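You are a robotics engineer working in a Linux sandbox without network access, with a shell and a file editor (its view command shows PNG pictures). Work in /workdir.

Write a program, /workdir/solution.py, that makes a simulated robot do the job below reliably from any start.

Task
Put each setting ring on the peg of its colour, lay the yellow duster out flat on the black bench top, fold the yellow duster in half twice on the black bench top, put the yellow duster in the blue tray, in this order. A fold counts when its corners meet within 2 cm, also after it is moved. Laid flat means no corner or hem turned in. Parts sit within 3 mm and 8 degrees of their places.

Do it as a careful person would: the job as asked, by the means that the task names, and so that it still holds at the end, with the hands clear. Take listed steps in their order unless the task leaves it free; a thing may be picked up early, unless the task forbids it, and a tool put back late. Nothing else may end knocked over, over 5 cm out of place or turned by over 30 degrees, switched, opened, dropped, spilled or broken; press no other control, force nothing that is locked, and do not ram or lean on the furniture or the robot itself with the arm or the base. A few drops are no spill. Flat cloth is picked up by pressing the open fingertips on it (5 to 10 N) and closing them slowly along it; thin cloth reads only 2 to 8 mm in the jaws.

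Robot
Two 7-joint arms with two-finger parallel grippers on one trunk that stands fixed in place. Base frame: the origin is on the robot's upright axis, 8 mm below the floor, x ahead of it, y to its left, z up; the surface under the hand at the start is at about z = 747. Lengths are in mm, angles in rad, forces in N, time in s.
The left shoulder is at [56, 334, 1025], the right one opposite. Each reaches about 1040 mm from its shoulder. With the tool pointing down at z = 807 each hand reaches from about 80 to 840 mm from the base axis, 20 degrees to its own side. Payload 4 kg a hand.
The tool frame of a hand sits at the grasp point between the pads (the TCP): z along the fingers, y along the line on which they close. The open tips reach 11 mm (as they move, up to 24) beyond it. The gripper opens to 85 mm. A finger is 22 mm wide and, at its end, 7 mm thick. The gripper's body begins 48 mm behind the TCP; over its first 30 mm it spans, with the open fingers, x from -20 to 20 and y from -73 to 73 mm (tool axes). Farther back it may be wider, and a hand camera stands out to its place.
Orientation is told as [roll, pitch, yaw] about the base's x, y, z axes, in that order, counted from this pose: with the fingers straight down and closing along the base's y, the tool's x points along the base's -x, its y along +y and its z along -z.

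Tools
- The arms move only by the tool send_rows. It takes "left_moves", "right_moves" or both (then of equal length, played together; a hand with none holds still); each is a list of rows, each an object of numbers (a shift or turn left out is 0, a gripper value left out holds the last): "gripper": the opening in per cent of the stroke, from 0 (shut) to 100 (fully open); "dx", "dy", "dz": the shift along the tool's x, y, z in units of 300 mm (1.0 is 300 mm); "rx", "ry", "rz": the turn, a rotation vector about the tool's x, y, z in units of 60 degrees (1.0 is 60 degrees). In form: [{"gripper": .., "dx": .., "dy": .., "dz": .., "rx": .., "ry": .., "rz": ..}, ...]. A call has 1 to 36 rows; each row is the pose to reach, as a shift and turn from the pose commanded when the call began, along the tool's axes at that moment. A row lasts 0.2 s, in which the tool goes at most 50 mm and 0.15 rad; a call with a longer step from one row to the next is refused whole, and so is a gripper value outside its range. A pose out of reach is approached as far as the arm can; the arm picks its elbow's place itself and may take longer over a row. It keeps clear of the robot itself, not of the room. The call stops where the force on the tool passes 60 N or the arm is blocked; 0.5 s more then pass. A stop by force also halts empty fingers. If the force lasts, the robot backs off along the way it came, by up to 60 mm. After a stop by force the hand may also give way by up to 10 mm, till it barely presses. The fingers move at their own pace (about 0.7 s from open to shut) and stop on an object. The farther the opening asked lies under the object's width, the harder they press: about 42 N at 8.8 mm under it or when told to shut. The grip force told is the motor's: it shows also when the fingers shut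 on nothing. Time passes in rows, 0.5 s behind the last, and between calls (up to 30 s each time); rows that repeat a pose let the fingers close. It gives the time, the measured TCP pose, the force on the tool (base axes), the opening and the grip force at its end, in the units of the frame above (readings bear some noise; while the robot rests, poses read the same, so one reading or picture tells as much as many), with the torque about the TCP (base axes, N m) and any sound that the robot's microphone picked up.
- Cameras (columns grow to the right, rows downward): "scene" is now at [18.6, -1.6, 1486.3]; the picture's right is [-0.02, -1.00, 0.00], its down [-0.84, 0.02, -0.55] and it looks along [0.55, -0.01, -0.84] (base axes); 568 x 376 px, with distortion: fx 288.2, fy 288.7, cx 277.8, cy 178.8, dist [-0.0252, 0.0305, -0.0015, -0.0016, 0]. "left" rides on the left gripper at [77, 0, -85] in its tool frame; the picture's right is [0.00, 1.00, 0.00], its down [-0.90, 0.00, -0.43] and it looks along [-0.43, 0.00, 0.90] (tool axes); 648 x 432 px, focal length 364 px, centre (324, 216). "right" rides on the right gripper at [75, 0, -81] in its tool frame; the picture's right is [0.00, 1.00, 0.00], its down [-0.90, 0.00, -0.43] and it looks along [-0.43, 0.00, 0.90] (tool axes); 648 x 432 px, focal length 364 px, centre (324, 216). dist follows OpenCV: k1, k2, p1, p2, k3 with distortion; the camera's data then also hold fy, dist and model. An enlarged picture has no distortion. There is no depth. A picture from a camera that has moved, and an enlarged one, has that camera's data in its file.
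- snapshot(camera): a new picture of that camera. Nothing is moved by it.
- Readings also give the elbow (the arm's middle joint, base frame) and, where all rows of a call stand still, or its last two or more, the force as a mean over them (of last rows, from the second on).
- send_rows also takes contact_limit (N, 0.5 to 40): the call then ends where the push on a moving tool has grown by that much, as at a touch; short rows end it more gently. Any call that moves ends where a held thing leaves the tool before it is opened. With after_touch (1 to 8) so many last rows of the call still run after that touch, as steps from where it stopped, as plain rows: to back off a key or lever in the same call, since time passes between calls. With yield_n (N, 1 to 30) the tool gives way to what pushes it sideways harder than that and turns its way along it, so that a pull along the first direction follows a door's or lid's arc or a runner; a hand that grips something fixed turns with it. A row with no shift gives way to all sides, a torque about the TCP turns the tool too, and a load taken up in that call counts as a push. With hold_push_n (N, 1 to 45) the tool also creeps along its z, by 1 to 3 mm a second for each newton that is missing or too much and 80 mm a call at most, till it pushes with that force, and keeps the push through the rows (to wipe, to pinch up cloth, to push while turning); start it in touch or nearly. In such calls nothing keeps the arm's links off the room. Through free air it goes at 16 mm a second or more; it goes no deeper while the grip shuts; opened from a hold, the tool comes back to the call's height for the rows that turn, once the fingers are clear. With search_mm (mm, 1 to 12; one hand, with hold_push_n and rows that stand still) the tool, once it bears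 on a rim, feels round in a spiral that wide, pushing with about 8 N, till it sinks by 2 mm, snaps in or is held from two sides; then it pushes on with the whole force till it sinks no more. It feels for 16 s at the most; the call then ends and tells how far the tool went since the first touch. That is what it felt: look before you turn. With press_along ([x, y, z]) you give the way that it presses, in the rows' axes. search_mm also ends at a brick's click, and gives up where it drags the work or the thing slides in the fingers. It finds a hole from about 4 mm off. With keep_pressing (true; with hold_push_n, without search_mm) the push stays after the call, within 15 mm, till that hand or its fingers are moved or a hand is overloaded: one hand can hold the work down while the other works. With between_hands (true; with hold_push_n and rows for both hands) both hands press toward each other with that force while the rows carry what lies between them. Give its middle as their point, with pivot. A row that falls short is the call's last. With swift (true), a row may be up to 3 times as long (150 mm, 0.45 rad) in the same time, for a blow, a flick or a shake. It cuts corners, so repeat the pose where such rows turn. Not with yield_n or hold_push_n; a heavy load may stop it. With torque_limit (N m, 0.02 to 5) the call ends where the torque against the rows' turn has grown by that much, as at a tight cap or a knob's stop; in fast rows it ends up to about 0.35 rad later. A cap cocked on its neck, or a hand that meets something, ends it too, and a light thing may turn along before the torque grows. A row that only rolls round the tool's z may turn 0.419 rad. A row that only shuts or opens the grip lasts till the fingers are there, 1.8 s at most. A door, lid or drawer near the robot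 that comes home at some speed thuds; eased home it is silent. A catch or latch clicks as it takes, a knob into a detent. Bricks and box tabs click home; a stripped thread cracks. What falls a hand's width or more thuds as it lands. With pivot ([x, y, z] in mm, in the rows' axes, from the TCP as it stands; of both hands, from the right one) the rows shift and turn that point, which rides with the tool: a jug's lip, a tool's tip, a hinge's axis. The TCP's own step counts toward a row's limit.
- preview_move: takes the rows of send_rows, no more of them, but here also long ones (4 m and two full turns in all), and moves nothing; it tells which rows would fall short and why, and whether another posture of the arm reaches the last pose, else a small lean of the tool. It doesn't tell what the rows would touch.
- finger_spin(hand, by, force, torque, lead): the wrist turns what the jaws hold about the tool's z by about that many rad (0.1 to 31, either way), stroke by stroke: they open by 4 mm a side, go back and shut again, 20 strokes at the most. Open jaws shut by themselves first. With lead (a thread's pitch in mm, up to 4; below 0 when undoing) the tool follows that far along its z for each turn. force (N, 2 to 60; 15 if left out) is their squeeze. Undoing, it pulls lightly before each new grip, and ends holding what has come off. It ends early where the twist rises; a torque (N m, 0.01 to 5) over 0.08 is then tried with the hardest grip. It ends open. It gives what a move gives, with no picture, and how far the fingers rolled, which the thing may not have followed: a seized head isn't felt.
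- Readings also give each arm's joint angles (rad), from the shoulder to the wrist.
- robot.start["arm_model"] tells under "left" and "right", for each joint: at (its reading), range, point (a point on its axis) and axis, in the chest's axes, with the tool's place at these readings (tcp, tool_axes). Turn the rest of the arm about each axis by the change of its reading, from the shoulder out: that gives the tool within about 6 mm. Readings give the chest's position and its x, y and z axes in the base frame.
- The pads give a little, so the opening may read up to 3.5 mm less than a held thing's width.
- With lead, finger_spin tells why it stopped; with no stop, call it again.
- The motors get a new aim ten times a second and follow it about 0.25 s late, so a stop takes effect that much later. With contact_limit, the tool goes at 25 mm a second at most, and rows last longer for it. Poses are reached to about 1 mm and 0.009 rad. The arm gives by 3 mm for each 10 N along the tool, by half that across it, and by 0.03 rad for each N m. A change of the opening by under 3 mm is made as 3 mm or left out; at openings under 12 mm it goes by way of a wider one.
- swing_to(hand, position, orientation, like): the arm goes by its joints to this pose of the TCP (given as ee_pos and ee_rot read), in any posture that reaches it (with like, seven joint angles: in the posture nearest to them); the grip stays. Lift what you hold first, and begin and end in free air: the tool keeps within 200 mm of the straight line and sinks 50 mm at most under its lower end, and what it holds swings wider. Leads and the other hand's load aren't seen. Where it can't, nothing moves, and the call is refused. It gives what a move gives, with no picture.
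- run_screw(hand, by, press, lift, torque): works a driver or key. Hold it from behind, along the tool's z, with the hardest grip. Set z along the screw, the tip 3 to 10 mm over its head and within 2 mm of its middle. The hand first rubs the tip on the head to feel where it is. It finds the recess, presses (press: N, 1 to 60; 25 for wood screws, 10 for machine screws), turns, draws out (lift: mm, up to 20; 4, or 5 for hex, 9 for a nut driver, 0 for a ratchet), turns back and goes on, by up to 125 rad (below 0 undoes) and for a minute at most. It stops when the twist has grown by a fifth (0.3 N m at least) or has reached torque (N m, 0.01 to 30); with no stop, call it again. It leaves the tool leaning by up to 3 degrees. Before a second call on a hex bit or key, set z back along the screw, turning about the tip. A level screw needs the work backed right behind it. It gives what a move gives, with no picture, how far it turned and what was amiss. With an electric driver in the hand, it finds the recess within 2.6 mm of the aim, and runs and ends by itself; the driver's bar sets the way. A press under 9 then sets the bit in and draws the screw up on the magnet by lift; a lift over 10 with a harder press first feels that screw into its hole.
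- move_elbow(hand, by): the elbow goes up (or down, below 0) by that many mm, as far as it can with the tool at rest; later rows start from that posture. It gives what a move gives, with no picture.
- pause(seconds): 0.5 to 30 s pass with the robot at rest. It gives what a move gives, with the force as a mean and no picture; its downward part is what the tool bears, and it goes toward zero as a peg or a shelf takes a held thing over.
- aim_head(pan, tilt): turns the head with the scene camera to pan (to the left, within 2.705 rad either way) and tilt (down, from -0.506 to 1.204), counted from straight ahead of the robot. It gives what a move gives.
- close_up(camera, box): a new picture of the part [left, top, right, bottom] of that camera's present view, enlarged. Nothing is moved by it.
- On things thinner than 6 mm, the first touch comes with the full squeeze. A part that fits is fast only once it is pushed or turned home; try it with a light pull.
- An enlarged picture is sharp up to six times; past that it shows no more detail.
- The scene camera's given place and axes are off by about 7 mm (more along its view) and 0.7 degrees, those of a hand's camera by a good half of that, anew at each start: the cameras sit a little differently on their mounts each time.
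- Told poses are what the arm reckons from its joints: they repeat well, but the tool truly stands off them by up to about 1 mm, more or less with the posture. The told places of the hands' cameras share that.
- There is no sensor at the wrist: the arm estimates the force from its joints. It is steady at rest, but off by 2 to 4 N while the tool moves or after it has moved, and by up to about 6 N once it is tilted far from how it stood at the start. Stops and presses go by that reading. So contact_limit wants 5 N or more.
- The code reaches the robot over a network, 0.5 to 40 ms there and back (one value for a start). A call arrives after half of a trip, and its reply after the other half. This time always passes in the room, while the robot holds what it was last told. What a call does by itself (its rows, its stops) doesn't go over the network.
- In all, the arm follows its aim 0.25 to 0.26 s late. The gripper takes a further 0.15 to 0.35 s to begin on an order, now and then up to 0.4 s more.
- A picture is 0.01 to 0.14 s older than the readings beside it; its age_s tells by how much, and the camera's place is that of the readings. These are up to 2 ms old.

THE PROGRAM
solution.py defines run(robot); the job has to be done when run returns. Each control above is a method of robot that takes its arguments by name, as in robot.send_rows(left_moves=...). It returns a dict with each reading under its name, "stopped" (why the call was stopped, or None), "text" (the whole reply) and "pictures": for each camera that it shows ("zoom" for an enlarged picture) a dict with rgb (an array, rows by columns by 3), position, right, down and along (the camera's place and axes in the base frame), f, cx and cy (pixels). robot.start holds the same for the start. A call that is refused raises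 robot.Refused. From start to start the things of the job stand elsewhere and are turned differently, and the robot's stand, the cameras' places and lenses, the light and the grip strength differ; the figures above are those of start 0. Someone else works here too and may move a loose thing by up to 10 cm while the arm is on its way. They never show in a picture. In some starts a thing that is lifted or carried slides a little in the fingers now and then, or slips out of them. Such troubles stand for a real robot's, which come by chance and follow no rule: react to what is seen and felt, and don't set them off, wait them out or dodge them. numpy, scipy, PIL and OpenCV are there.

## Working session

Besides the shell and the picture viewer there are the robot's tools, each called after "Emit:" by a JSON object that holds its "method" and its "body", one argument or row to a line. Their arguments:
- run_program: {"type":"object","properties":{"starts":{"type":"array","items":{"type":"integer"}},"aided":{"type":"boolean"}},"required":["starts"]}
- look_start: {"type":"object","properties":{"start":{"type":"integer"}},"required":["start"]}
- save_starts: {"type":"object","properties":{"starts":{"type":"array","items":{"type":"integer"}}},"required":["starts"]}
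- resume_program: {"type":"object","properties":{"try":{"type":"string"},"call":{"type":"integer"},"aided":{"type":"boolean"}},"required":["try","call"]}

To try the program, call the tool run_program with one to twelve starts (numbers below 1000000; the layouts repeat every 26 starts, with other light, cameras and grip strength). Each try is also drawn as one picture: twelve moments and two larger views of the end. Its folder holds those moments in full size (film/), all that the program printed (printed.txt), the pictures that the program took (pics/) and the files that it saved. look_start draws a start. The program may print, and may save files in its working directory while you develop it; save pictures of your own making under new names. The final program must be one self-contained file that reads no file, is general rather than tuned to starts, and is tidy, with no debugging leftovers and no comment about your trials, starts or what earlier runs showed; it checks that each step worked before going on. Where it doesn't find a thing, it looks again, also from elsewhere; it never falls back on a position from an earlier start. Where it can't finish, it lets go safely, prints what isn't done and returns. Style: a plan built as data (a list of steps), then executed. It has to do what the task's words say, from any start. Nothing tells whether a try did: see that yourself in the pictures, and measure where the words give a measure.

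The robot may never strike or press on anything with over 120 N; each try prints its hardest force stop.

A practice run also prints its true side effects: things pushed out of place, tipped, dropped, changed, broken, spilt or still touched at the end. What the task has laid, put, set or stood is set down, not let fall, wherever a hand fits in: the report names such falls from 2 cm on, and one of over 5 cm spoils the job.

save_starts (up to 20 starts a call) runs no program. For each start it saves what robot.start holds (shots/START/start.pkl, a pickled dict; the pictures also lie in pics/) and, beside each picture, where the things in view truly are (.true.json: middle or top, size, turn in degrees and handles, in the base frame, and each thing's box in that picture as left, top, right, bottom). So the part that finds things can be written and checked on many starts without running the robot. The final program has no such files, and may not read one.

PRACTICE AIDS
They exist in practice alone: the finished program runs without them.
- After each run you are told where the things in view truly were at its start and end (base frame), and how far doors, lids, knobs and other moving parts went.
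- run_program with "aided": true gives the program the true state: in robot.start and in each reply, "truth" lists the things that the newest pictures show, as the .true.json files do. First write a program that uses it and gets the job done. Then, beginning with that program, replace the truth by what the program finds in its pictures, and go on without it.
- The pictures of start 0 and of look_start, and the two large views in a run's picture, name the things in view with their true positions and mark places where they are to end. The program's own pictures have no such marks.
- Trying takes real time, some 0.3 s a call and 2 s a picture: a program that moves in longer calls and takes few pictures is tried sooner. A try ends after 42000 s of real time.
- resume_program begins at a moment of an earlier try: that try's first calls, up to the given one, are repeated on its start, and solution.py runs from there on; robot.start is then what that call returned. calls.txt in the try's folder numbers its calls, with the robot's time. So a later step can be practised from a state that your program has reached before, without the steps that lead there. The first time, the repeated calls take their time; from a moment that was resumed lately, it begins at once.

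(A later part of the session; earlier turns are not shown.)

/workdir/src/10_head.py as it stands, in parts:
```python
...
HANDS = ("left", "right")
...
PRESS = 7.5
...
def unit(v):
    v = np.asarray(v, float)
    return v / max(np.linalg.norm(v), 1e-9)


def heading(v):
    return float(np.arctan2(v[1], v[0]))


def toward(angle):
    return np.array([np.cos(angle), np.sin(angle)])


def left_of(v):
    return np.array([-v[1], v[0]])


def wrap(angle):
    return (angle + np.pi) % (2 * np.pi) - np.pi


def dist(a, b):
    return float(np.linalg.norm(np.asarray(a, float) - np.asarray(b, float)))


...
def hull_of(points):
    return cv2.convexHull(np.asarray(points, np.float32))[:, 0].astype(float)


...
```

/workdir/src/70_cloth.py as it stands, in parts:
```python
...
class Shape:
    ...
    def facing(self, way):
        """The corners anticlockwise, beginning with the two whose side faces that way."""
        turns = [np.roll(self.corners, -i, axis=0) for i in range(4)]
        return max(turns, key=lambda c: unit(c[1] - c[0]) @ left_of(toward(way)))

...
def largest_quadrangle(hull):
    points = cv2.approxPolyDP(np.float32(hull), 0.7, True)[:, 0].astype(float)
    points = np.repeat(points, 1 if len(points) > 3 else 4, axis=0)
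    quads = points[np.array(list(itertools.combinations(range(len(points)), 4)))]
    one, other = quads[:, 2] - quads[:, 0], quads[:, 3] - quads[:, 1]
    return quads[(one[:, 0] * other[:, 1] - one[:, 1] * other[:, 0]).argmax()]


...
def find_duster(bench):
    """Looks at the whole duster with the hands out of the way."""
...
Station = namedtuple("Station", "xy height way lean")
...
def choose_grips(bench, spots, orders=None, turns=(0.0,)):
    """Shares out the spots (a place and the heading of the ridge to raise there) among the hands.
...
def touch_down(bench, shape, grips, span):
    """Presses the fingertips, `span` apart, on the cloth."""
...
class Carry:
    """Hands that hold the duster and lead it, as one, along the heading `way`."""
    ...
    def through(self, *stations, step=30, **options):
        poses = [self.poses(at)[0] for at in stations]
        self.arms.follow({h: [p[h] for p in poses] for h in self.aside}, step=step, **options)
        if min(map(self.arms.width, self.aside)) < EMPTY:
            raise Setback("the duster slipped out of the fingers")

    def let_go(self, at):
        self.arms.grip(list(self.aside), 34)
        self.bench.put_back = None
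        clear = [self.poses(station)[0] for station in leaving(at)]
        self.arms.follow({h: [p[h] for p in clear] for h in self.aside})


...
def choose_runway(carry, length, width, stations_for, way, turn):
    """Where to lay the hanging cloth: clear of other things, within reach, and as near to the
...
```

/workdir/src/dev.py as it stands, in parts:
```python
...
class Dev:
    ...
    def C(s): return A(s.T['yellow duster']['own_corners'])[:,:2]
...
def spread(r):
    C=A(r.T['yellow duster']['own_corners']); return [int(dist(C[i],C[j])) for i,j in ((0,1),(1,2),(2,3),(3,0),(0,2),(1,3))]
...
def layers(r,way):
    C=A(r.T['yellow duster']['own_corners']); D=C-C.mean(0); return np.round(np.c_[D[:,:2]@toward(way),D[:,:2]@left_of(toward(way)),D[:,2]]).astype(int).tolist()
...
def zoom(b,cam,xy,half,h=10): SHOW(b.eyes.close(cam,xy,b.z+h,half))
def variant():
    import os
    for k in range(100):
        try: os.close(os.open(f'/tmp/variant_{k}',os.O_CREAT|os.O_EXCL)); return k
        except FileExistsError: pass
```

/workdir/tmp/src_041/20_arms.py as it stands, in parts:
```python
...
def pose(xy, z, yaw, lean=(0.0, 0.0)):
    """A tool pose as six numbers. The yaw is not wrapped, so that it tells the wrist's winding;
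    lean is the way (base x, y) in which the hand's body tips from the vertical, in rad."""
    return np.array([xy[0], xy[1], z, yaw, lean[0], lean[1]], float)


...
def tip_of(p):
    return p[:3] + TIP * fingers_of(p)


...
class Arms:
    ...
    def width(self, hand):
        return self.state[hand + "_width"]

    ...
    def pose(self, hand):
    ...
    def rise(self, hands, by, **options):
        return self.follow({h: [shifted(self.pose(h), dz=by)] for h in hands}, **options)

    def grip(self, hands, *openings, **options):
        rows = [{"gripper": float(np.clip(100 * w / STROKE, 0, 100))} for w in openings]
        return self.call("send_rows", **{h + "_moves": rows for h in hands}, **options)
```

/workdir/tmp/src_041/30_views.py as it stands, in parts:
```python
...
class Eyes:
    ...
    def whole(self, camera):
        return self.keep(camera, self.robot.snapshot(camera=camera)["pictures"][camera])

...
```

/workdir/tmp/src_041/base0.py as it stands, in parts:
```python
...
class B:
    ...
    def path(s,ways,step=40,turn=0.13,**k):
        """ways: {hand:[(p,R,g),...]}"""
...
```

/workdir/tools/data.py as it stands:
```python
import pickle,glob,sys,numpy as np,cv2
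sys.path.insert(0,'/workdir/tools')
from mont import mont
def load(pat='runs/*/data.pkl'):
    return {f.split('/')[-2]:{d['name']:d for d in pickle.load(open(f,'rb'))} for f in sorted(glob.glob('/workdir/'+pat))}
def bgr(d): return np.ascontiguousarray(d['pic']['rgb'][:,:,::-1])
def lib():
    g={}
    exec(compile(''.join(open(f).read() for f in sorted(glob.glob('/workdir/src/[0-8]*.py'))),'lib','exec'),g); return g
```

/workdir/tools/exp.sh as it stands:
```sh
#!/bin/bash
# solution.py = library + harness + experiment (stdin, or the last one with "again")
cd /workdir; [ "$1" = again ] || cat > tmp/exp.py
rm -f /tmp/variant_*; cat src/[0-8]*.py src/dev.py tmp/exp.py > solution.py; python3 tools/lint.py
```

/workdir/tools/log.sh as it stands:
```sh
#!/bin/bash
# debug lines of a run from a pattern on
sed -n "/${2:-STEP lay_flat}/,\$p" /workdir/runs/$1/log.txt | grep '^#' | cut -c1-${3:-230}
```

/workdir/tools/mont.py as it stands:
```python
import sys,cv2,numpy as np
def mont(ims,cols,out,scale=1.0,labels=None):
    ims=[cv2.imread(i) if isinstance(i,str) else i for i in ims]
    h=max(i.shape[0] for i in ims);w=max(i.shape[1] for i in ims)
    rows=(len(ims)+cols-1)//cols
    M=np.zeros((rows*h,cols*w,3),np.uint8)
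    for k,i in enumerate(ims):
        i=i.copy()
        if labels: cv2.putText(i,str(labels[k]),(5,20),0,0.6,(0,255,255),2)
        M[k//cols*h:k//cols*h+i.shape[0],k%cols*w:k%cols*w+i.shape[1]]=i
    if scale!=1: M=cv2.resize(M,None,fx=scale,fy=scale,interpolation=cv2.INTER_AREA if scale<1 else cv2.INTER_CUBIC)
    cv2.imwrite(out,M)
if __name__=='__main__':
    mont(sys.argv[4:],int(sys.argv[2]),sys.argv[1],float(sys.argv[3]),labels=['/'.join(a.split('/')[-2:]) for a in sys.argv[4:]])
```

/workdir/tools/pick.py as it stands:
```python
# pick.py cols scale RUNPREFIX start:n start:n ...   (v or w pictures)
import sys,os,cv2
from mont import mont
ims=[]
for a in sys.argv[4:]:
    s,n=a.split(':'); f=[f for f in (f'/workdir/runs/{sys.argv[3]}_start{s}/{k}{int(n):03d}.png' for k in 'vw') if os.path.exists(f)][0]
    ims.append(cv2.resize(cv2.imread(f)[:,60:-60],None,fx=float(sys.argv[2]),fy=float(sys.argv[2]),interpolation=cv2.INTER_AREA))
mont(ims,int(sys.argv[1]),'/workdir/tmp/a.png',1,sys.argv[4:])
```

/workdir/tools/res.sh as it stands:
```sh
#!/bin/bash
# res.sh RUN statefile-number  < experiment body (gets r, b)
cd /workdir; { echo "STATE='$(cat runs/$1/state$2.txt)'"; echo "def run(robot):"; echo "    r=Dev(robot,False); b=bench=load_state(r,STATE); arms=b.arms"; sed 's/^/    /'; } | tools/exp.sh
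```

View /workdir/tmp/a.png

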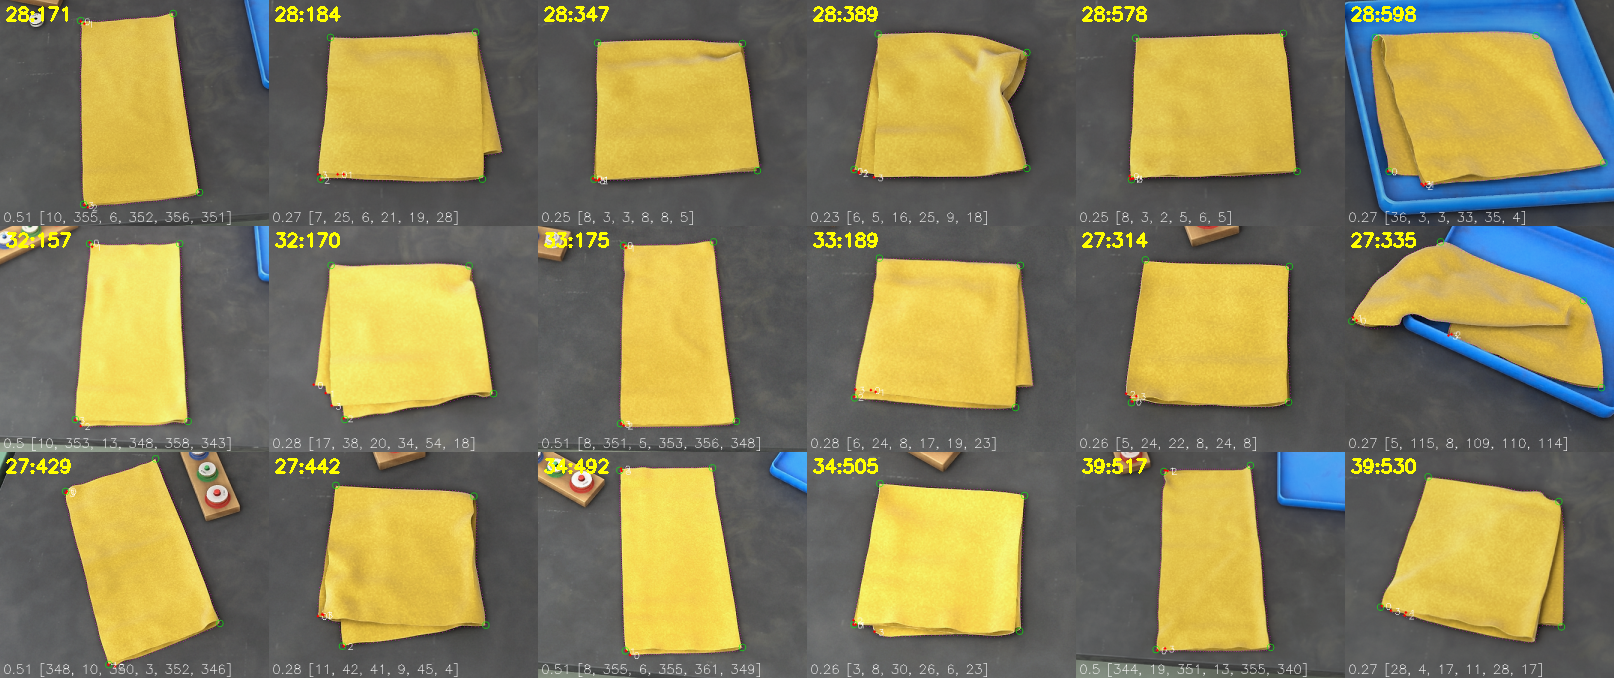

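```bash
cd /workdir; export PYTHONPATH=$PYTHONPATH:tools; sed -n '/^#175 STEP/,/^#189/p' runs/050_start33/log.txt | cut -c1-250 | sed -n '6,22p'; tools/res.sh 050_start33 175 <<'E'
def pics():
    for h in HANDS: zoom(b,h,tip_of(arms.pose(h))[:2]+[0,15 if h=='left' else -15],45,12)
for off,span,rate,press,stops in [(0,63,9,7.5,()),(-75,63,3.3,7.5,(44,24)),(75,50,3.3,7.5,(24,)),(-125,40,3.3,7.5,()),(125,50,3.3,4,())]:
    shape=find_duster(b); corners=shape.facing(b.crease+np.pi/2); C0=r.C.copy()
    left,right=(corners[1]+corners[2])/2,(corners[3]+corners[0])/2; across=unit(left-right); ahead=-left_of(across); inset=b.duster_side/4-59
    grips=choose_grips(b,[(xy+(off-2.5)*ahead,heading(across)) for xy in (left-inset*across,right+inset*across)])
    globals()['PRESS']=press; touch_down(b,shape,grips,span); w=span
    for s in stops:
        arms.grip(HANDS,*np.arange(w,s-0.1,-rate),hold_push_n=press); w=s; pics(); print('  ',s,[arms.state[h+'_contact_force'][2] for h in HANDS])
    t=arms.state['t']; arms.grip(HANDS,*np.arange(w,12,-rate),0,0,0,hold_push_n=press); t=arms.state['t']-t; pics(); b.eyes.whole('scene')
    print(off,span,rate,press,'t',round(t,1),'w',[arms.width(h) for h in HANDS],'moved',(r.C-C0)@ahead)
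    arms.grip(HANDS,*np.arange(14,span+6,4),hold_push_n=press); arms.rise(HANDS,30)
E
```

```text
#177   grips ('left', [437.9,  17.8], [271.7,   0. ,  -0. ]) ('right', [ 441.5, -103.5], [91.7, -0. ,  0. ]) 13.39
>> 178 send_ 15 3s t307.4 | l [437.6, 17.1, 811.0] y-88 F[-0.5, 0.8, -0.9] w63.2 e107 j-2.0 | r [439.9, -103.5, 810.0] y92 F[0.8, 0.8, -0.3] w62.8 e-191 j-2.0
>> 179 move_ 0 1s t308.6 | l [438.0, 17.2, 811.9] y-88 F[-0.5, 0.0, -0.9] w63.2 e128 j-2.1 left hand out of reach, approached as far as the arm can: row 1
>> 180 send_ 10 2s t311.1 | l [438.2, 18.2, 768.0] y-88 F[-0.7, -0.5, -0.5] w63.2 e111 j-2.1 | r [441.8, -103.3, 768.7] y92 F[0.6, 0.1, -0.7] w62.8 e-177 j-1.9
>> 181 close_up {'camera': 'scene', 'box': [181, 147, 398, 291]}
#181   strayed 0.0
>> 182 send_ 3 4s t312.3 | l [438.0, 17.7, 762.8] y-88 F[-1.36, 1.21, 3.08] w63.7 e109 j-2.1 | r [442.7, -103.3, 762.6] y92 F[-0.42, -0.82, 3.1] w63.7 e-175 j-1.9
>> 183 send_ 9 31s t317.8 | l [439.1, 16.2, 768.8] y-88 F[-0.45, -0.09, 8.32] w3.7 e111 j-2.1 | r [442.6, -101.7, 769.0] y92 F[-0.39, 0.43, 8.49] w8.7 e-176 j-1.9
#183   pinch [3.7, 8.7]
#183   runway [491.4  18.7] -1.15 -6.37
>> 184 send_ 32 53s t325.2 | l [503.2, 77.9, 774.5] y-91 F[-1.3, -2.3, 4.1] w3.2 e151 j-1.8 | r [501.2, -41.2, 775.7] y89 F[-1.5, 3.1, 2.9] w3.2 e-153 j-1.9
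>> 185 send_ 1 12s t327.4 | l [503.3, 77.7, 775.7] y-91 F[-1.68, -1.11, 1.31] w34.5 e150 j-1.8 | r [502.1, -41.1, 776.7] y89 F[-0.3, 0.9, -1.52] w34.5 e-153 j-1.9
>> 186 send_ 4 3s t328.7 | l [528.5, 78.1, 875.2] y-91 F[-0.3, 0.2, -0.3] w34.5 e166 j-1.8 | r [525.1, -41.9, 875.0] y89 F[0.9, 0.4, -3.7] w34.0 e-164 j-2.0
>> 187 send_ 14 2s t332.2 | l [330.0, 400.4, 1030.5] y180 F[-0.6, 0.0, -0.5] w34.5 e335 j0.3 | r [328.1, -399.1, 1030.9] y180 F[1.4, 0.5, -1.7] w34.0 e-332 j0.3
>> 188 snapshot {'camera': 'scene'}
>> 189 close_up {'camera': 'scene', 'box': [215, 175, 324, 248]}
#189 TRUE 0.28 [6, 24, 8, 17, 19, 23] [[353, 107, 744], [351, 101, 745], [345, 125, 745], [353, 124, 746]]
```

Emit:
{"method": "resume_program", "body": {
  "try": "050_start33",
  "call": 175,
  "aided": true
}}

```text
start 33: the program ran to its end; ended at 436 s after 81 calls; force stops 0; side effects: none; picture: runs/051_start33/film.png
truly, at the start (base frame, mm): wooden peg stand middle [637.0, 271.0, 762.0], turned 76.0 degrees; white-banded setting ring middle [523.0, -99.0, 750.0], turned 31.0 degrees; blue-banded setting ring middle [463.0, 214.0, 750.0], turned 151.0 degrees; green-banded setting ring middle [651.0, 96.0, 750.0], turned 114.0 degrees; red-banded setting ring middle [400.0, 47.0, 750.0], turned 10.0 degrees; yellow duster middle [773.0, -85.0, 761.0], its own corners [[706.0, -46.0, 744.0], [678.0, -180.0, 744.0], [849.0, -76.0, 744.0], [750.0, 38.0, 744.0]], 26% lying open; black bench top top [650.0, -135.0, 743.0], turned -92.0 degrees; tray top [686.0, -510.0, 747.0], turned -107.0 degrees
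truly, at the end (base frame, mm): wooden peg stand middle [635.0, 270.0, 762.0], turned 77.0 degrees; white-banded setting ring middle [616.0, 188.0, 768.0], turned 7.0 degrees; blue-banded setting ring middle [627.0, 236.0, 768.0], turned -156.0 degrees; green-banded setting ring middle [640.0, 290.0, 768.0], turned -146.0 degrees; red-banded setting ring middle [654.0, 348.0, 768.0], turned 81.0 degrees; yellow duster middle [426.0, -41.0, 747.0], its own corners [[593.0, 43.0, 746.0], [588.0, 39.0, 744.0], [265.0, 42.0, 746.0], [269.0, 46.0, 746.0]], 47% lying open; black bench top top [650.0, -135.0, 743.0], turned -92.0 degrees; tray top [686.0, -510.0, 747.0], turned -107.0 degrees; blue tray middle [686.0, -510.0, 755.0], turned -107.0 degrees
0 63 9 7.5 t 4.6 w [3.7, 8.7] moved [-28.9 -25.9  32.2  33.2]
   44 [7.8, 7.3]
   24 [6.9, 8.9]
-75 63 3.3 7.5 t 7.5 w [3.7, 3.9] moved [-24.  -25.   35.1  41. ]
   24 [8.0, 7.2]
75 50 3.3 7.5 t 7.7 w [6.0, 5.5] moved [-17.1 -17.1   0.   -1.9]
-125 40 3.3 7.5 t 9.5 w [2.3, 6.0] moved [ 0.   0.  16.9 19.9]
125 50 3.3 4 t 6.0 w [8.7, 8.7] moved [-16. -15.  -1.  -1.]
```

```bash
cd /workdir; export PYTHONPATH=$PYTHONPATH:tools; python3 tools/pick.py 6 0.55 051 $(ls runs/051_start33/w*.png | sed 's/.*w\([0-9]*\).png/33:\1/') $(ls runs/051_start33/v*.png | sed -n '2p;3p'| sed 's/.*v\([0-9]*\).png/33:\1/')
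```

```text
(no output)
```

View /workdir/tmp/a.png

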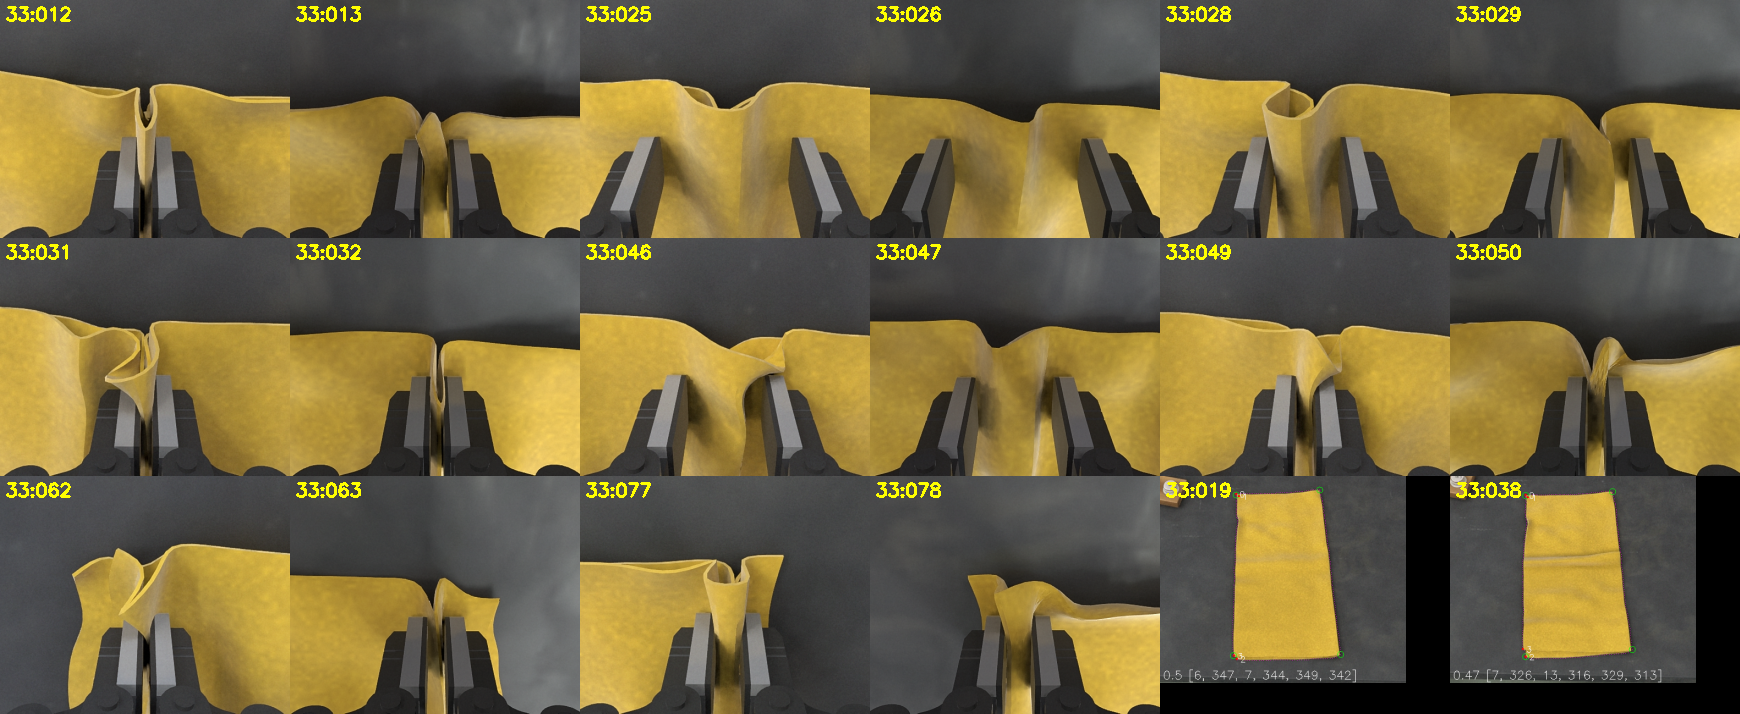

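```bash
cd /workdir; export PYTHONPATH=$PYTHONPATH:tools; cat > tmp/body.py <<'E'
V=variant(); span,rate=[(63,9),(63,3.3),(52,9)][V%3]; print('variant',V,span,rate)
def pics():
    for h in HANDS: zoom(b,h,tip_of(arms.pose(h))[:2]+[0,15 if h=='left' else -15],45,tip_of(arms.pose(h))[2]-b.z+8)
W=lambda: [arms.width(h) for h in HANDS]+[arms.state[h+'_finger_force'] for h in HANDS]
shape=find_duster(b); corners=shape.facing(b.crease+np.pi/2)
left,right=(corners[1]+corners[2])/2,(corners[3]+corners[0])/2; across=unit(left-right); ahead=-left_of(across); inset=b.duster_side/4-59; length=b.duster_side/2
grips=choose_grips(b,[(xy-2.5*ahead,heading(across)) for xy in (left-inset*across,right+inset*across)])
touch_down(b,shape,grips,span); arms.grip(HANDS,*np.arange(span,12,-rate),0,0,0,hold_push_n=PRESS); print(W())
arms.rise(HANDS,3); arms.grip(HANDS,0,0); print(W()); pics()
carry=Carry(b,{h:arms.pose(h) for h in grips},heading(ahead))
st=choose_runway(carry,length,dist(left,right),partial(runway,b,length,length/2-22,0.5),heading(b.front[1]),0.6)
def go(name,*s):
    carry.through(*s); zoom(b,'scene',s[-1].xy,150,s[-1].height/2); print(name,W()[:2],layers(r,s[-1].way))
go('up',Station(carry.start,60,carry.way,0),Station(carry.start,length+10,carry.way,0)); pics()
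go('out',*st[:2]); go('laid',*st[2:]); carry.let_go(st[-1]); find_duster(b); print(layers(r,st[-1].way),spread(r))
E
tools/res.sh 050_start33 175 < tmp/body.py
```

```text
(no output)
```

Emit:
{"method": "resume_program", "body": {
  "try": "050_start33",
  "call": 175,
  "aided": true
}}

```text
start 33: the program ran to its end; ended at 334 s after 28 calls; force stops 0; side effects: none; picture: runs/052_start33/film.png
truly, at the start (base frame, mm): wooden peg stand middle [637.0, 271.0, 762.0], turned 76.0 degrees; white-banded setting ring middle [523.0, -99.0, 750.0], turned 31.0 degrees; blue-banded setting ring middle [463.0, 214.0, 750.0], turned 151.0 degrees; green-banded setting ring middle [651.0, 96.0, 750.0], turned 114.0 degrees; red-banded setting ring middle [400.0, 47.0, 750.0], turned 10.0 degrees; yellow duster middle [773.0, -85.0, 761.0], its own corners [[706.0, -46.0, 744.0], [678.0, -180.0, 744.0], [849.0, -76.0, 744.0], [750.0, 38.0, 744.0]], 26% lying open; black bench top top [650.0, -135.0, 743.0], turned -92.0 degrees; tray top [686.0, -510.0, 747.0], turned -107.0 degrees
truly, at the end (base frame, mm): wooden peg stand middle [635.0, 270.0, 762.0], turned 77.0 degrees; white-banded setting ring middle [616.0, 188.0, 768.0], turned 7.0 degrees; blue-banded setting ring middle [627.0, 236.0, 768.0], turned -156.0 degrees; green-banded setting ring middle [640.0, 290.0, 768.0], turned -146.0 degrees; red-banded setting ring middle [654.0, 348.0, 768.0], turned 81.0 degrees; yellow duster middle [426.0, 31.0, 747.0], its own corners [[355.0, 118.0, 744.0], [354.0, 111.0, 745.0], [348.0, 131.0, 747.0], [356.0, 133.0, 746.0]], 28% lying open; black bench top top [650.0, -135.0, 743.0], turned -92.0 degrees; tray top [686.0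, -510.0, 747.0], turned -107.0 degrees; brass thumb nut middle [431.0, 646.0, 751.0], turned -92.0 degrees; blue push knob middle [428.0, 716.0, 756.0], turned -92.0 degrees; brass thumb nut middle [624.0, 591.0, 751.0], turned -92.0 degrees
variant 0 63 9
[3.7, 9.2, 40.1, 39.3]
[3.7, 9.2, 41.0, 38.4]
up [3.7, 8.5] [[26, -8, 0], [1, -13, -2], [-13, 9, -4], [-13, 11, 6]]
out [3.7, 8.5] [[18, -1, -5], [7, -9, -5], [-15, 4, -2], [-10, 6, 11]]
laid [3.7, 8.5] [[1, -5, -2], [1, -12, 0], [-5, 8, 2], [3, 10, 0]]
[[2, -5, -2], [1, -12, 0], [-5, 8, 2], [3, 10, 0]] [7, 20, 8, 15, 15, 22]
```

Emit:
{"method": "resume_program", "body": {
  "try": "050_start33",
  "call": 175,
  "aided": true
}}

```text
start 33: the program ran to its end; ended at 339 s after 28 calls; force stops 0; side effects: none; picture: runs/053_start33/film.png
truly, at the start (base frame, mm): wooden peg stand middle [637.0, 271.0, 762.0], turned 76.0 degrees; white-banded setting ring middle [523.0, -99.0, 750.0], turned 31.0 degrees; blue-banded setting ring middle [463.0, 214.0, 750.0], turned 151.0 degrees; green-banded setting ring middle [651.0, 96.0, 750.0], turned 114.0 degrees; red-banded setting ring middle [400.0, 47.0, 750.0], turned 10.0 degrees; yellow duster middle [773.0, -85.0, 761.0], its own corners [[706.0, -46.0, 744.0], [678.0, -180.0, 744.0], [849.0, -76.0, 744.0], [750.0, 38.0, 744.0]], 26% lying open; black bench top top [650.0, -135.0, 743.0], turned -92.0 degrees; tray top [686.0, -510.0, 747.0], turned -107.0 degrees
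truly, at the end (base frame, mm): wooden peg stand middle [635.0, 270.0, 762.0], turned 77.0 degrees; white-banded setting ring middle [616.0, 188.0, 768.0], turned 7.0 degrees; blue-banded setting ring middle [627.0, 236.0, 768.0], turned -156.0 degrees; green-banded setting ring middle [640.0, 290.0, 768.0], turned -146.0 degrees; red-banded setting ring middle [654.0, 348.0, 768.0], turned 81.0 degrees; yellow duster middle [427.0, 30.0, 747.0], its own corners [[356.0, 117.0, 744.0], [355.0, 109.0, 745.0], [352.0, 134.0, 746.0], [358.0, 135.0, 746.0]], 28% lying open; black bench top top [650.0, -135.0, 743.0], turned -92.0 degrees; tray top [686.0, -510.0, 747.0], turned -107.0 degrees; brass thumb nut middle [431.0, 646.0, 751.0], turned -92.0 degrees; blue push knob middle [428.0, 716.0, 756.0], turned -92.0 degrees; brass thumb nut middle [624.0, 591.0, 751.0], turned -92.0 degrees
variant 1 63 3.3
[4.8, 8.7, 7.4, 36.3]
[4.8, 8.7, 7.6, 35.3]
up [4.4, 8.5] [[26, -8, 2], [-1, -14, -3], [-13, 10, -3], [-13, 12, 5]]
out [4.4, 8.5] [[23, -2, -5], [6, -9, -6], [-19, 9, 3], [-11, 2, 9]]
laid [4.4, 8.5] [[0, -7, -1], [0, -15, 0], [-3, 10, 1], [3, 11, 1]]
[[1, -7, -1], [0, -15, 0], [-3, 10, 1], [3, 11, 1]] [8, 25, 6, 18, 17, 26]
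```

```bash
cd /workdir; export PYTHONPATH=$PYTHONPATH:tools; cat > tmp/t6.py <<'E'
import re,glob,pickle,sys,numpy as np,cv2
from data import lib
g=lib(); globals().update({k:g[k] for k in ('unit','left_of','heading','toward','largest_quadrangle','hull_of','wrap','dist')})
np.set_printoptions(precision=1,suppress=True,linewidth=200)
def sidefit(o,a,b):
    u=unit(b-a); s=(o-a)@u/dist(a,b); d=(o-a)@left_of(u); m=(s>0.12)&(s<0.88)&(abs(d)<25)
    k,c=np.polyfit(s[m]*dist(a,b),d[m],1); return heading(u)+np.arctan(k)
for run in sorted(sum([glob.glob(f'runs/{p}_*') for p in sys.argv[1:]],[])):
    L=open(run+'/log.txt').read().split(' STEP '); S={s['n']:s for s in pickle.load(open(run+'/shapes.pkl','rb'))}
    for part in L:
        if not part.startswith('fold the duster in half'): continue
        T=re.findall(r'#(\d+) TRUE \S+ \[.*?\] (.*)',part); G=re.findall(r"\('(\w+)', \[(.*?)\]",part); w=re.findall(r'pinch (.*)',part); rw=re.findall(r'runway \[.*?\] (\S+)',part)
        if len(T)<2 or not rw: continue
        C0,C1=np.array(eval(T[0][1]),float)[:,:2],np.array(eval(T[-1][1]),float)[:,:2]; P=[np.array(eval(x[1])) for x in G[:2]]
        across=unit(P[0]-P[1]); ahead=-left_of(across); far=(C0-C0.mean(0))@ahead>0; way=np.radians(float(rw[0]))
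        axis=unit(C0[far].mean(0)-C0[~far].mean(0)); err=[(p-C0.mean(0))@axis for p in P]
        d=C1[far].mean(0)-C1[~far].mean(0); o=S[int(T[0][0])]['outline']; q=largest_quadrangle(hull_of(o))
        q=max([np.roll(q,-i,0) for i in range(4)],key=lambda c:unit(c[1]-c[0])@across)
        ang=[np.degrees(wrap(sidefit(o,q[i],q[(i+1)%4])-heading(across)-i*np.pi/2)) for i in range(4)]
        print(run[5:],'F2' if 'again' in part[:40] else 'F1',T[0][0],'aim err',np.array(err),'w',w[0],'far-near',np.array([d@toward(way),d@left_of(toward(way))]),'sides(far,l,near,r)',np.array(ang),'freemid',round(((q[1]+q[2])/2-C0.mean(0))@axis,1))
E
python3 tmp/t6.py 041 044 050 | sort -k2,2 -s
```

```text
041_start26 F1 228 aim err [-6.1 -3.1] w [2.0, 2.3] far-near [1.3 2.9] sides(far,l,near,r) [ 0.  -0.7 -1.2 -0.7] freemid -4.3
041_start31 F1 133 aim err [-6.3 -0.6] w [4.0, 3.2] far-near [ 5.5 -5.1] sides(far,l,near,r) [ 0.1 -0.9 -0.9 -0.7] freemid -4.9
041_start35 F1 180 aim err [-6.2 -0.8] w [3.6, 3.9] far-near [ 4.  -6.5] sides(far,l,near,r) [ 0.3 -1.2 -0.  -0.1] freemid -4.7
041_start35 F1 289 aim err [ 0.5 -7.4] w [5.3, 2.0] far-near [23.5  7.5] sides(far,l,near,r) [-0.3  1.   0.6  0.7] freemid 4.5
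041_start4 F1 179 aim err [ 0.4 -3.3] w [2.4, 2.8] far-near [2.2 5.7] sides(far,l,near,r) [ 0.2 -0.  -0.6  0.2] freemid 3.6
041_start8 F1 152 aim err [-7.7 -0.3] w [2.5, 2.5] far-near [10.5 -5. ] sides(far,l,near,r) [ 1.1 -0.7 -4.2 -3. ] freemid -6.7
044_start26 F1 29 aim err [-5.  -2.7] w [2.0, 2.3] far-near [ 4.5 -5. ] sides(far,l,near,r) [-0.1 -0.7 -0.4 -0.6] freemid -2.9
050_start27 F1 287 aim err [-5.9 -5.4] w [2.9, 2.9] far-near [12.9 11.4] sides(far,l,near,r) [-0.8 -0.3 -0.9 -0.2] freemid -3.5
050_start27 F1 415 aim err [-4.1 -4. ] w [2.9, 2.3] far-near [ 2.9 -3.4] sides(far,l,near,r) [ 0.3  0.   0.1 -0.3] freemid -1.6
050_start28 F1 160 aim err [-3.6 -1.5] w [1.9, 1.9] far-near [ 5.8 -2.1] sides(far,l,near,r) [-0.1 -1.  -0.8 -0.5] freemid -1.6
050_start28 F1 323 aim err [ 2.5 -6. ] w [3.1, 1.9] far-near [ 6.2 -3.1] sides(far,l,near,r) [-0.8 -1.9 -0.3  3.3] freemid 6.7
050_start28 F1 554 aim err [-2.9 -1.2] w [2.9, 1.9] far-near [ 7.  -5.7] sides(far,l,near,r) [-0.1 -0.3 -0.2 -0.4] freemid -0.8
050_start32 F1 146 aim err [ 1.2 -7.1] w [2.4, 3.2] far-near [ 6.5 -7.5] sides(far,l,near,r) [ 1.1 -0.3 -0.5  5. ] freemid 5.3
050_start33 F1 163 aim err [-2.2 -1.4] w [2.3, 2.1] far-near [ 4.5 -4. ] sides(far,l,near,r) [ 1.   0.6 -0.4 -0.2] freemid 0.2
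050_start34 F1 479 aim err [-5.8 -0.7] w [2.0, 2.3] far-near [ 4. -6.] sides(far,l,near,r) [-0.3 -1.2 -0.3 -1. ] freemid -4.3
050_start39 F1 409 aim err [-9.1  5.3] w [2.3, 2.0] far-near [  9.5 -22.5] sides(far,l,near,r) [-0.5 -1.3 -0.4 -5.1] freemid -9.6
050_start39 F1 506 aim err [ 0.2 -8.2] w [2.0, 2.0] far-near [8.  7.5] sides(far,l,near,r) [-0.   1.5  1.1 -0.1] freemid 4.4
050_start39 F1 640 aim err [-3.5 -3.6] w [2.0, 2.0] far-near [ -5.5 -10.5] sides(far,l,near,r) [ 0.2 -0.6 -1.2 -1.1] freemid -1.0
050_start41 F1 147 aim err [-2.8 -6.2] w [2.6, 1.9] far-near [ 3.5 -2. ] sides(far,l,near,r) [ 1.4 -0.2  0.7  0.3] freemid 0.4
041_start26 F2 243 aim err [-2.6  3.7] w [3.5, 3.5] far-near [ -4.5 -14.2] sides(far,l,near,r) [-4.1 -1.9 -3.4 -1.8] freemid -1.5
041_start31 F2 146 aim err [5.1 2. ] w [4.0, 4.0] far-near [-2.9 18.1] sides(far,l,near,r) [ 4.2 -0.8  1.3  0.2] freemid 8.2
041_start35 F2 193 aim err [3.4 1.2] w [3.6, 5.9] far-near [13.8  8. ] sides(far,l,near,r) [ 1.7 -0.3  1.7  0.1] freemid 6.3
041_start35 F2 302 aim err [-5.1 -9.4] w [4.5, 4.5] far-near [ 8.9 -2.4] sides(far,l,near,r) [-0.9 -2.1 -2.3 -2.8] freemid -1.7
041_start4 F2 193 aim err [2.1 5.5] w [3.6, 9.6] far-near [  2.2 -12.8] sides(far,l,near,r) [-2.2 -0.7 -2.5 -1. ] freemid 3.7
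041_start8 F2 165 aim err [4.  3.9] w [4.0, 6.8] far-near [3. 9.] sides(far,l,near,r) [-1.3  0.6  3.1  0.4] freemid 6.5
044_start26 F2 42 aim err [2.1 1.6] w [6.7, 3.2] far-near [ 0.5 -0.5] sides(far,l,near,r) [ 0.1 -0.1  0.3 -0.1] freemid 4.7
050_start27 F2 303 aim err [-2.3 -0.3] w [3.6, 6.0] far-near [0.4 2. ] sides(far,l,near,r) [-3.2 -1.7 -2.1 -1.6] freemid -0.3
050_start27 F2 431 aim err [1.1 4.1] w [4.0, 4.0] far-near [16.3 15.7] sides(far,l,near,r) [-1.1 -1.8 -2.2 -2. ] freemid 2.9
050_start28 F2 173 aim err [4.3 4.1] w [5.5, 10.1] far-near [  1.7 -23.2] sides(far,l,near,r) [ 0.5 -0.1 -0.3  0. ] freemid 6.9
050_start28 F2 336 aim err [3.3 4.5] w [4.1, 3.6] far-near [3.1 1.8] sides(far,l,near,r) [-0.5 -0.7  0.3 -0.7] freemid 5.5
050_start28 F2 567 aim err [1.2 1.2] w [3.6, 4.1] far-near [3.6 0.7] sides(far,l,near,r) [-0.6 -0.7  0.  -0.7] freemid 3.8
050_start32 F2 159 aim err [3.9 3.4] w [9.6, 3.6] far-near [27.6 23.1] sides(far,l,near,r) [ 0.8 -0.5  2.  -0.5] freemid 6.5
050_start33 F2 177 aim err [2.1 4.1] w [3.7, 8.7] far-near [  3.4 -20.4] sides(far,l,near,r) [ 1.  -1.5 -1.1 -1.1] freemid 4.0
050_start34 F2 494 aim err [0.1 0.1] w [3.3, 3.3] far-near [ -1.  -10.1] sides(far,l,near,r) [-2.  -0.4  0.1  0.1] freemid 2.6
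050_start39 F2 422 aim err [-3.3  1.5] w [3.2, 6.8] far-near [16.4 18.1] sides(far,l,near,r) [-5.5 -3.5  0.9 -3.2] freemid -2.0
050_start39 F2 519 aim err [1.4 7.4] w [3.6, 8.5] far-near [ -4.6 -21.8] sides(far,l,near,r) [-2.7 -3.  -3.  -3. ] freemid 2.4
050_start39 F2 653 aim err [-4.9  5.3] w [5.9, 3.6] far-near [-21.4 -33.9] sides(far,l,near,r) [-4.5 -4.3 -3.3 -3.8] freemid -4.9
050_start41 F2 161 aim err [-2.9  2.7] w [3.8, 5.1] far-near [ 4.6 -8.7] sides(far,l,near,r) [-2.7 -2.6 -2.1 -2.5] freemid -1.7
```

```bash
cd /workdir; export PYTHONPATH=$PYTHONPATH:tools; tools/log.sh 050_start29 "STEP lay" 150 | grep -v "strayed\|TRUE\|STEP"; python3 tools/pick.py 6 0.55 050 $(ls runs/050_start29/[vw]*.png | sed 's/.*[vw]\([0-9]*\).png/\1/' | sort -n | awk '$1>100{print "29:"$1}')
```

```text
#102   grips ('left', [700.3,  25.4], [267.3,   0.4,   8.6]) ('right', [694.8, -91.5], [87.3,  0. ,  0. ]) 48.09
#107   pinch [2.9, 3.6]
#110   span 303.95
#111   runway [569.9  45.3] -2.06 -1.28
#113   hem 177.94 369.38 19.28 34.91 50.08
#116   hem 177.94 365.43 19.72 29.9 45.62
#119   hem 177.94 365.22 21.06 33.78 42.5
#124   hem 180.0 358.85 15.97 18.63 40.25
#124   grips ('left', [431.4, 199.4], [114.7,  -0. ,   0. ]) ('right', [ 569.4, -100.4], [114.7,  -0. ,   0. ]) 180.21
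#129   pinch [0.0, 3.1]
#130 SETBACK the fingers did not catch the cloth
#135   grips ('left', [424.9, 196.6], [116.8,  -0. ,   0. ]) ('right', [574.4, -98.7], [116.8,  -0. ,   0. ]) 181.2
#140   pinch [1.6, 3.1]
#141 SETBACK the duster slipped out of the fingers
#148   grips ('left', [547.6, 155.6], [200.1,  -0. ,  -0. ]) ('right', [433.9, 114.1], [380.1,  -8.1,  -2.9]) 36.02
#154   pinch [3.9, 2.3]
#157   span 107.42
#158   runway [552.8  52.4] -7.79 -104.85
#160   hem 172.21 213.15 25.75 19.87 12.79
#163   hem 172.21 198.04 16.71 14.42 12.46
#166   hem 172.21 211.01 20.84 14.06 12.48
#171   hem 180.0 210.01 21.22 12.72 12.05
#171   grips ('left', [309. , 148.8], [270.5,   0. ,  -0. ]) ('right', [310.8, -39.2], [270.5,   0. ,  -0. ]) 43.43
#176   pinch [2.3, 2.3]
#179 SETBACK the duster slipped out of the fingers
#186   grips ('left', [469.9, 143.1], [260.9,   1.4,   8.5]) ('right', [458.6,  72. ], [80.9,  0. ,  0. ]) 3.09
#189 SETBACK the fingers met something above the cloth
```

View /workdir/tmp/a.png

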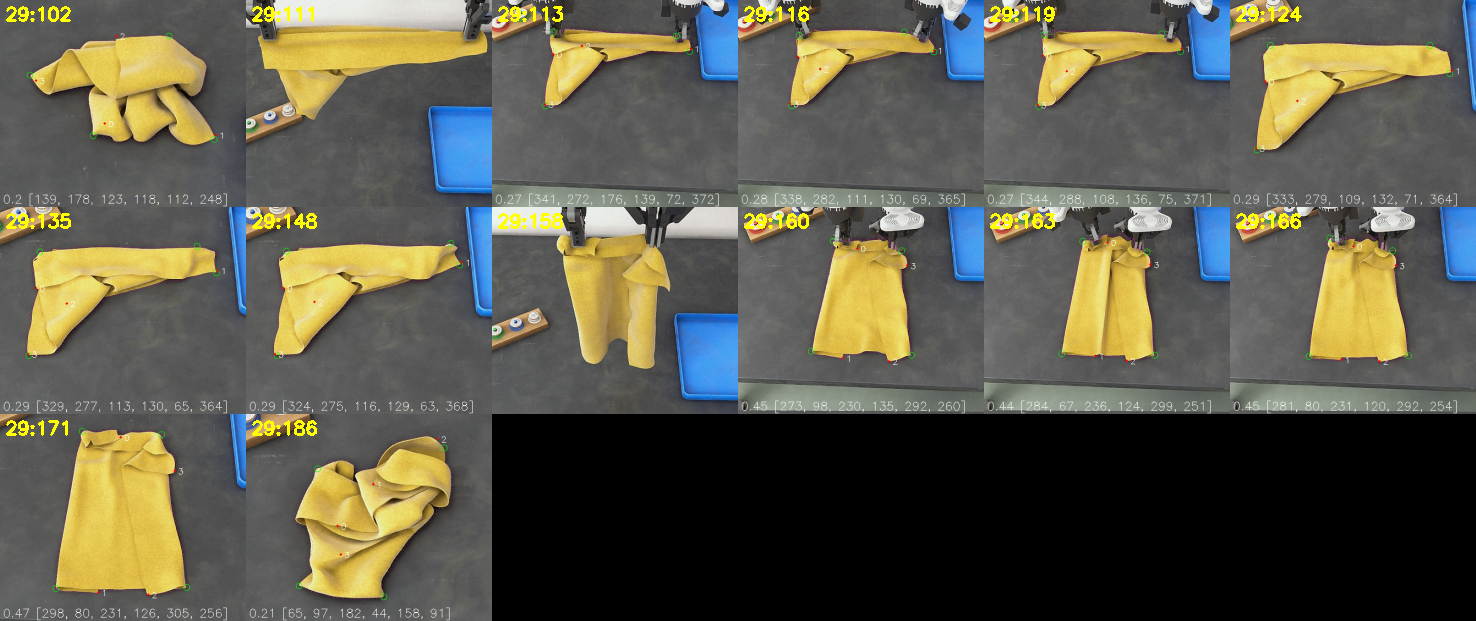

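```bash
cd /workdir; export PYTHONPATH=$PYTHONPATH:tools; cat > tools/flat.py <<'E'
# flat.py cols scale RUN[:from[:to]]...: only the free looks (hands at rest) of the lay-flat steps, labelled with what followed
import sys,re,cv2,numpy as np,os
from mont import mont
ims=[];lb=[]; s=float(sys.argv[2])
for a in sys.argv[3:]:
    p=a.split(':'); lo=int(p[1]) if len(p)>1 else 0; hi=int(p[2]) if len(p)>2 else 9999
    L=open(f'/workdir/runs/{p[0]}/log.txt').read().split('\n'); step='lay'
    for i,l in enumerate(L):
        if ' STEP ' in l: step=l.split('STEP ')[1]
        m=re.match(r'>> (\d+) close_up',l)
        if m and step.startswith('lay') and 'snapshot' in L[i-1] and lo<=int(m[1])<=hi:
            f=f'/workdir/runs/{p[0]}/v{int(m[1]):03d}.png'
            if os.path.exists(f): ims.append(cv2.resize(cv2.imread(f)[:,60:-60],None,fx=s,fy=s,interpolation=cv2.INTER_AREA)); lb.append(f"{p[0].split('start')[1]}:{m[1]}")
mont(ims,int(sys.argv[1]),'/workdir/tmp/a.png',1,lb)
E
python3 tools/flat.py 9 0.4 050_start27:0:286 050_start34:0:380 050_start39:0:410
```

```text
(no output)
```

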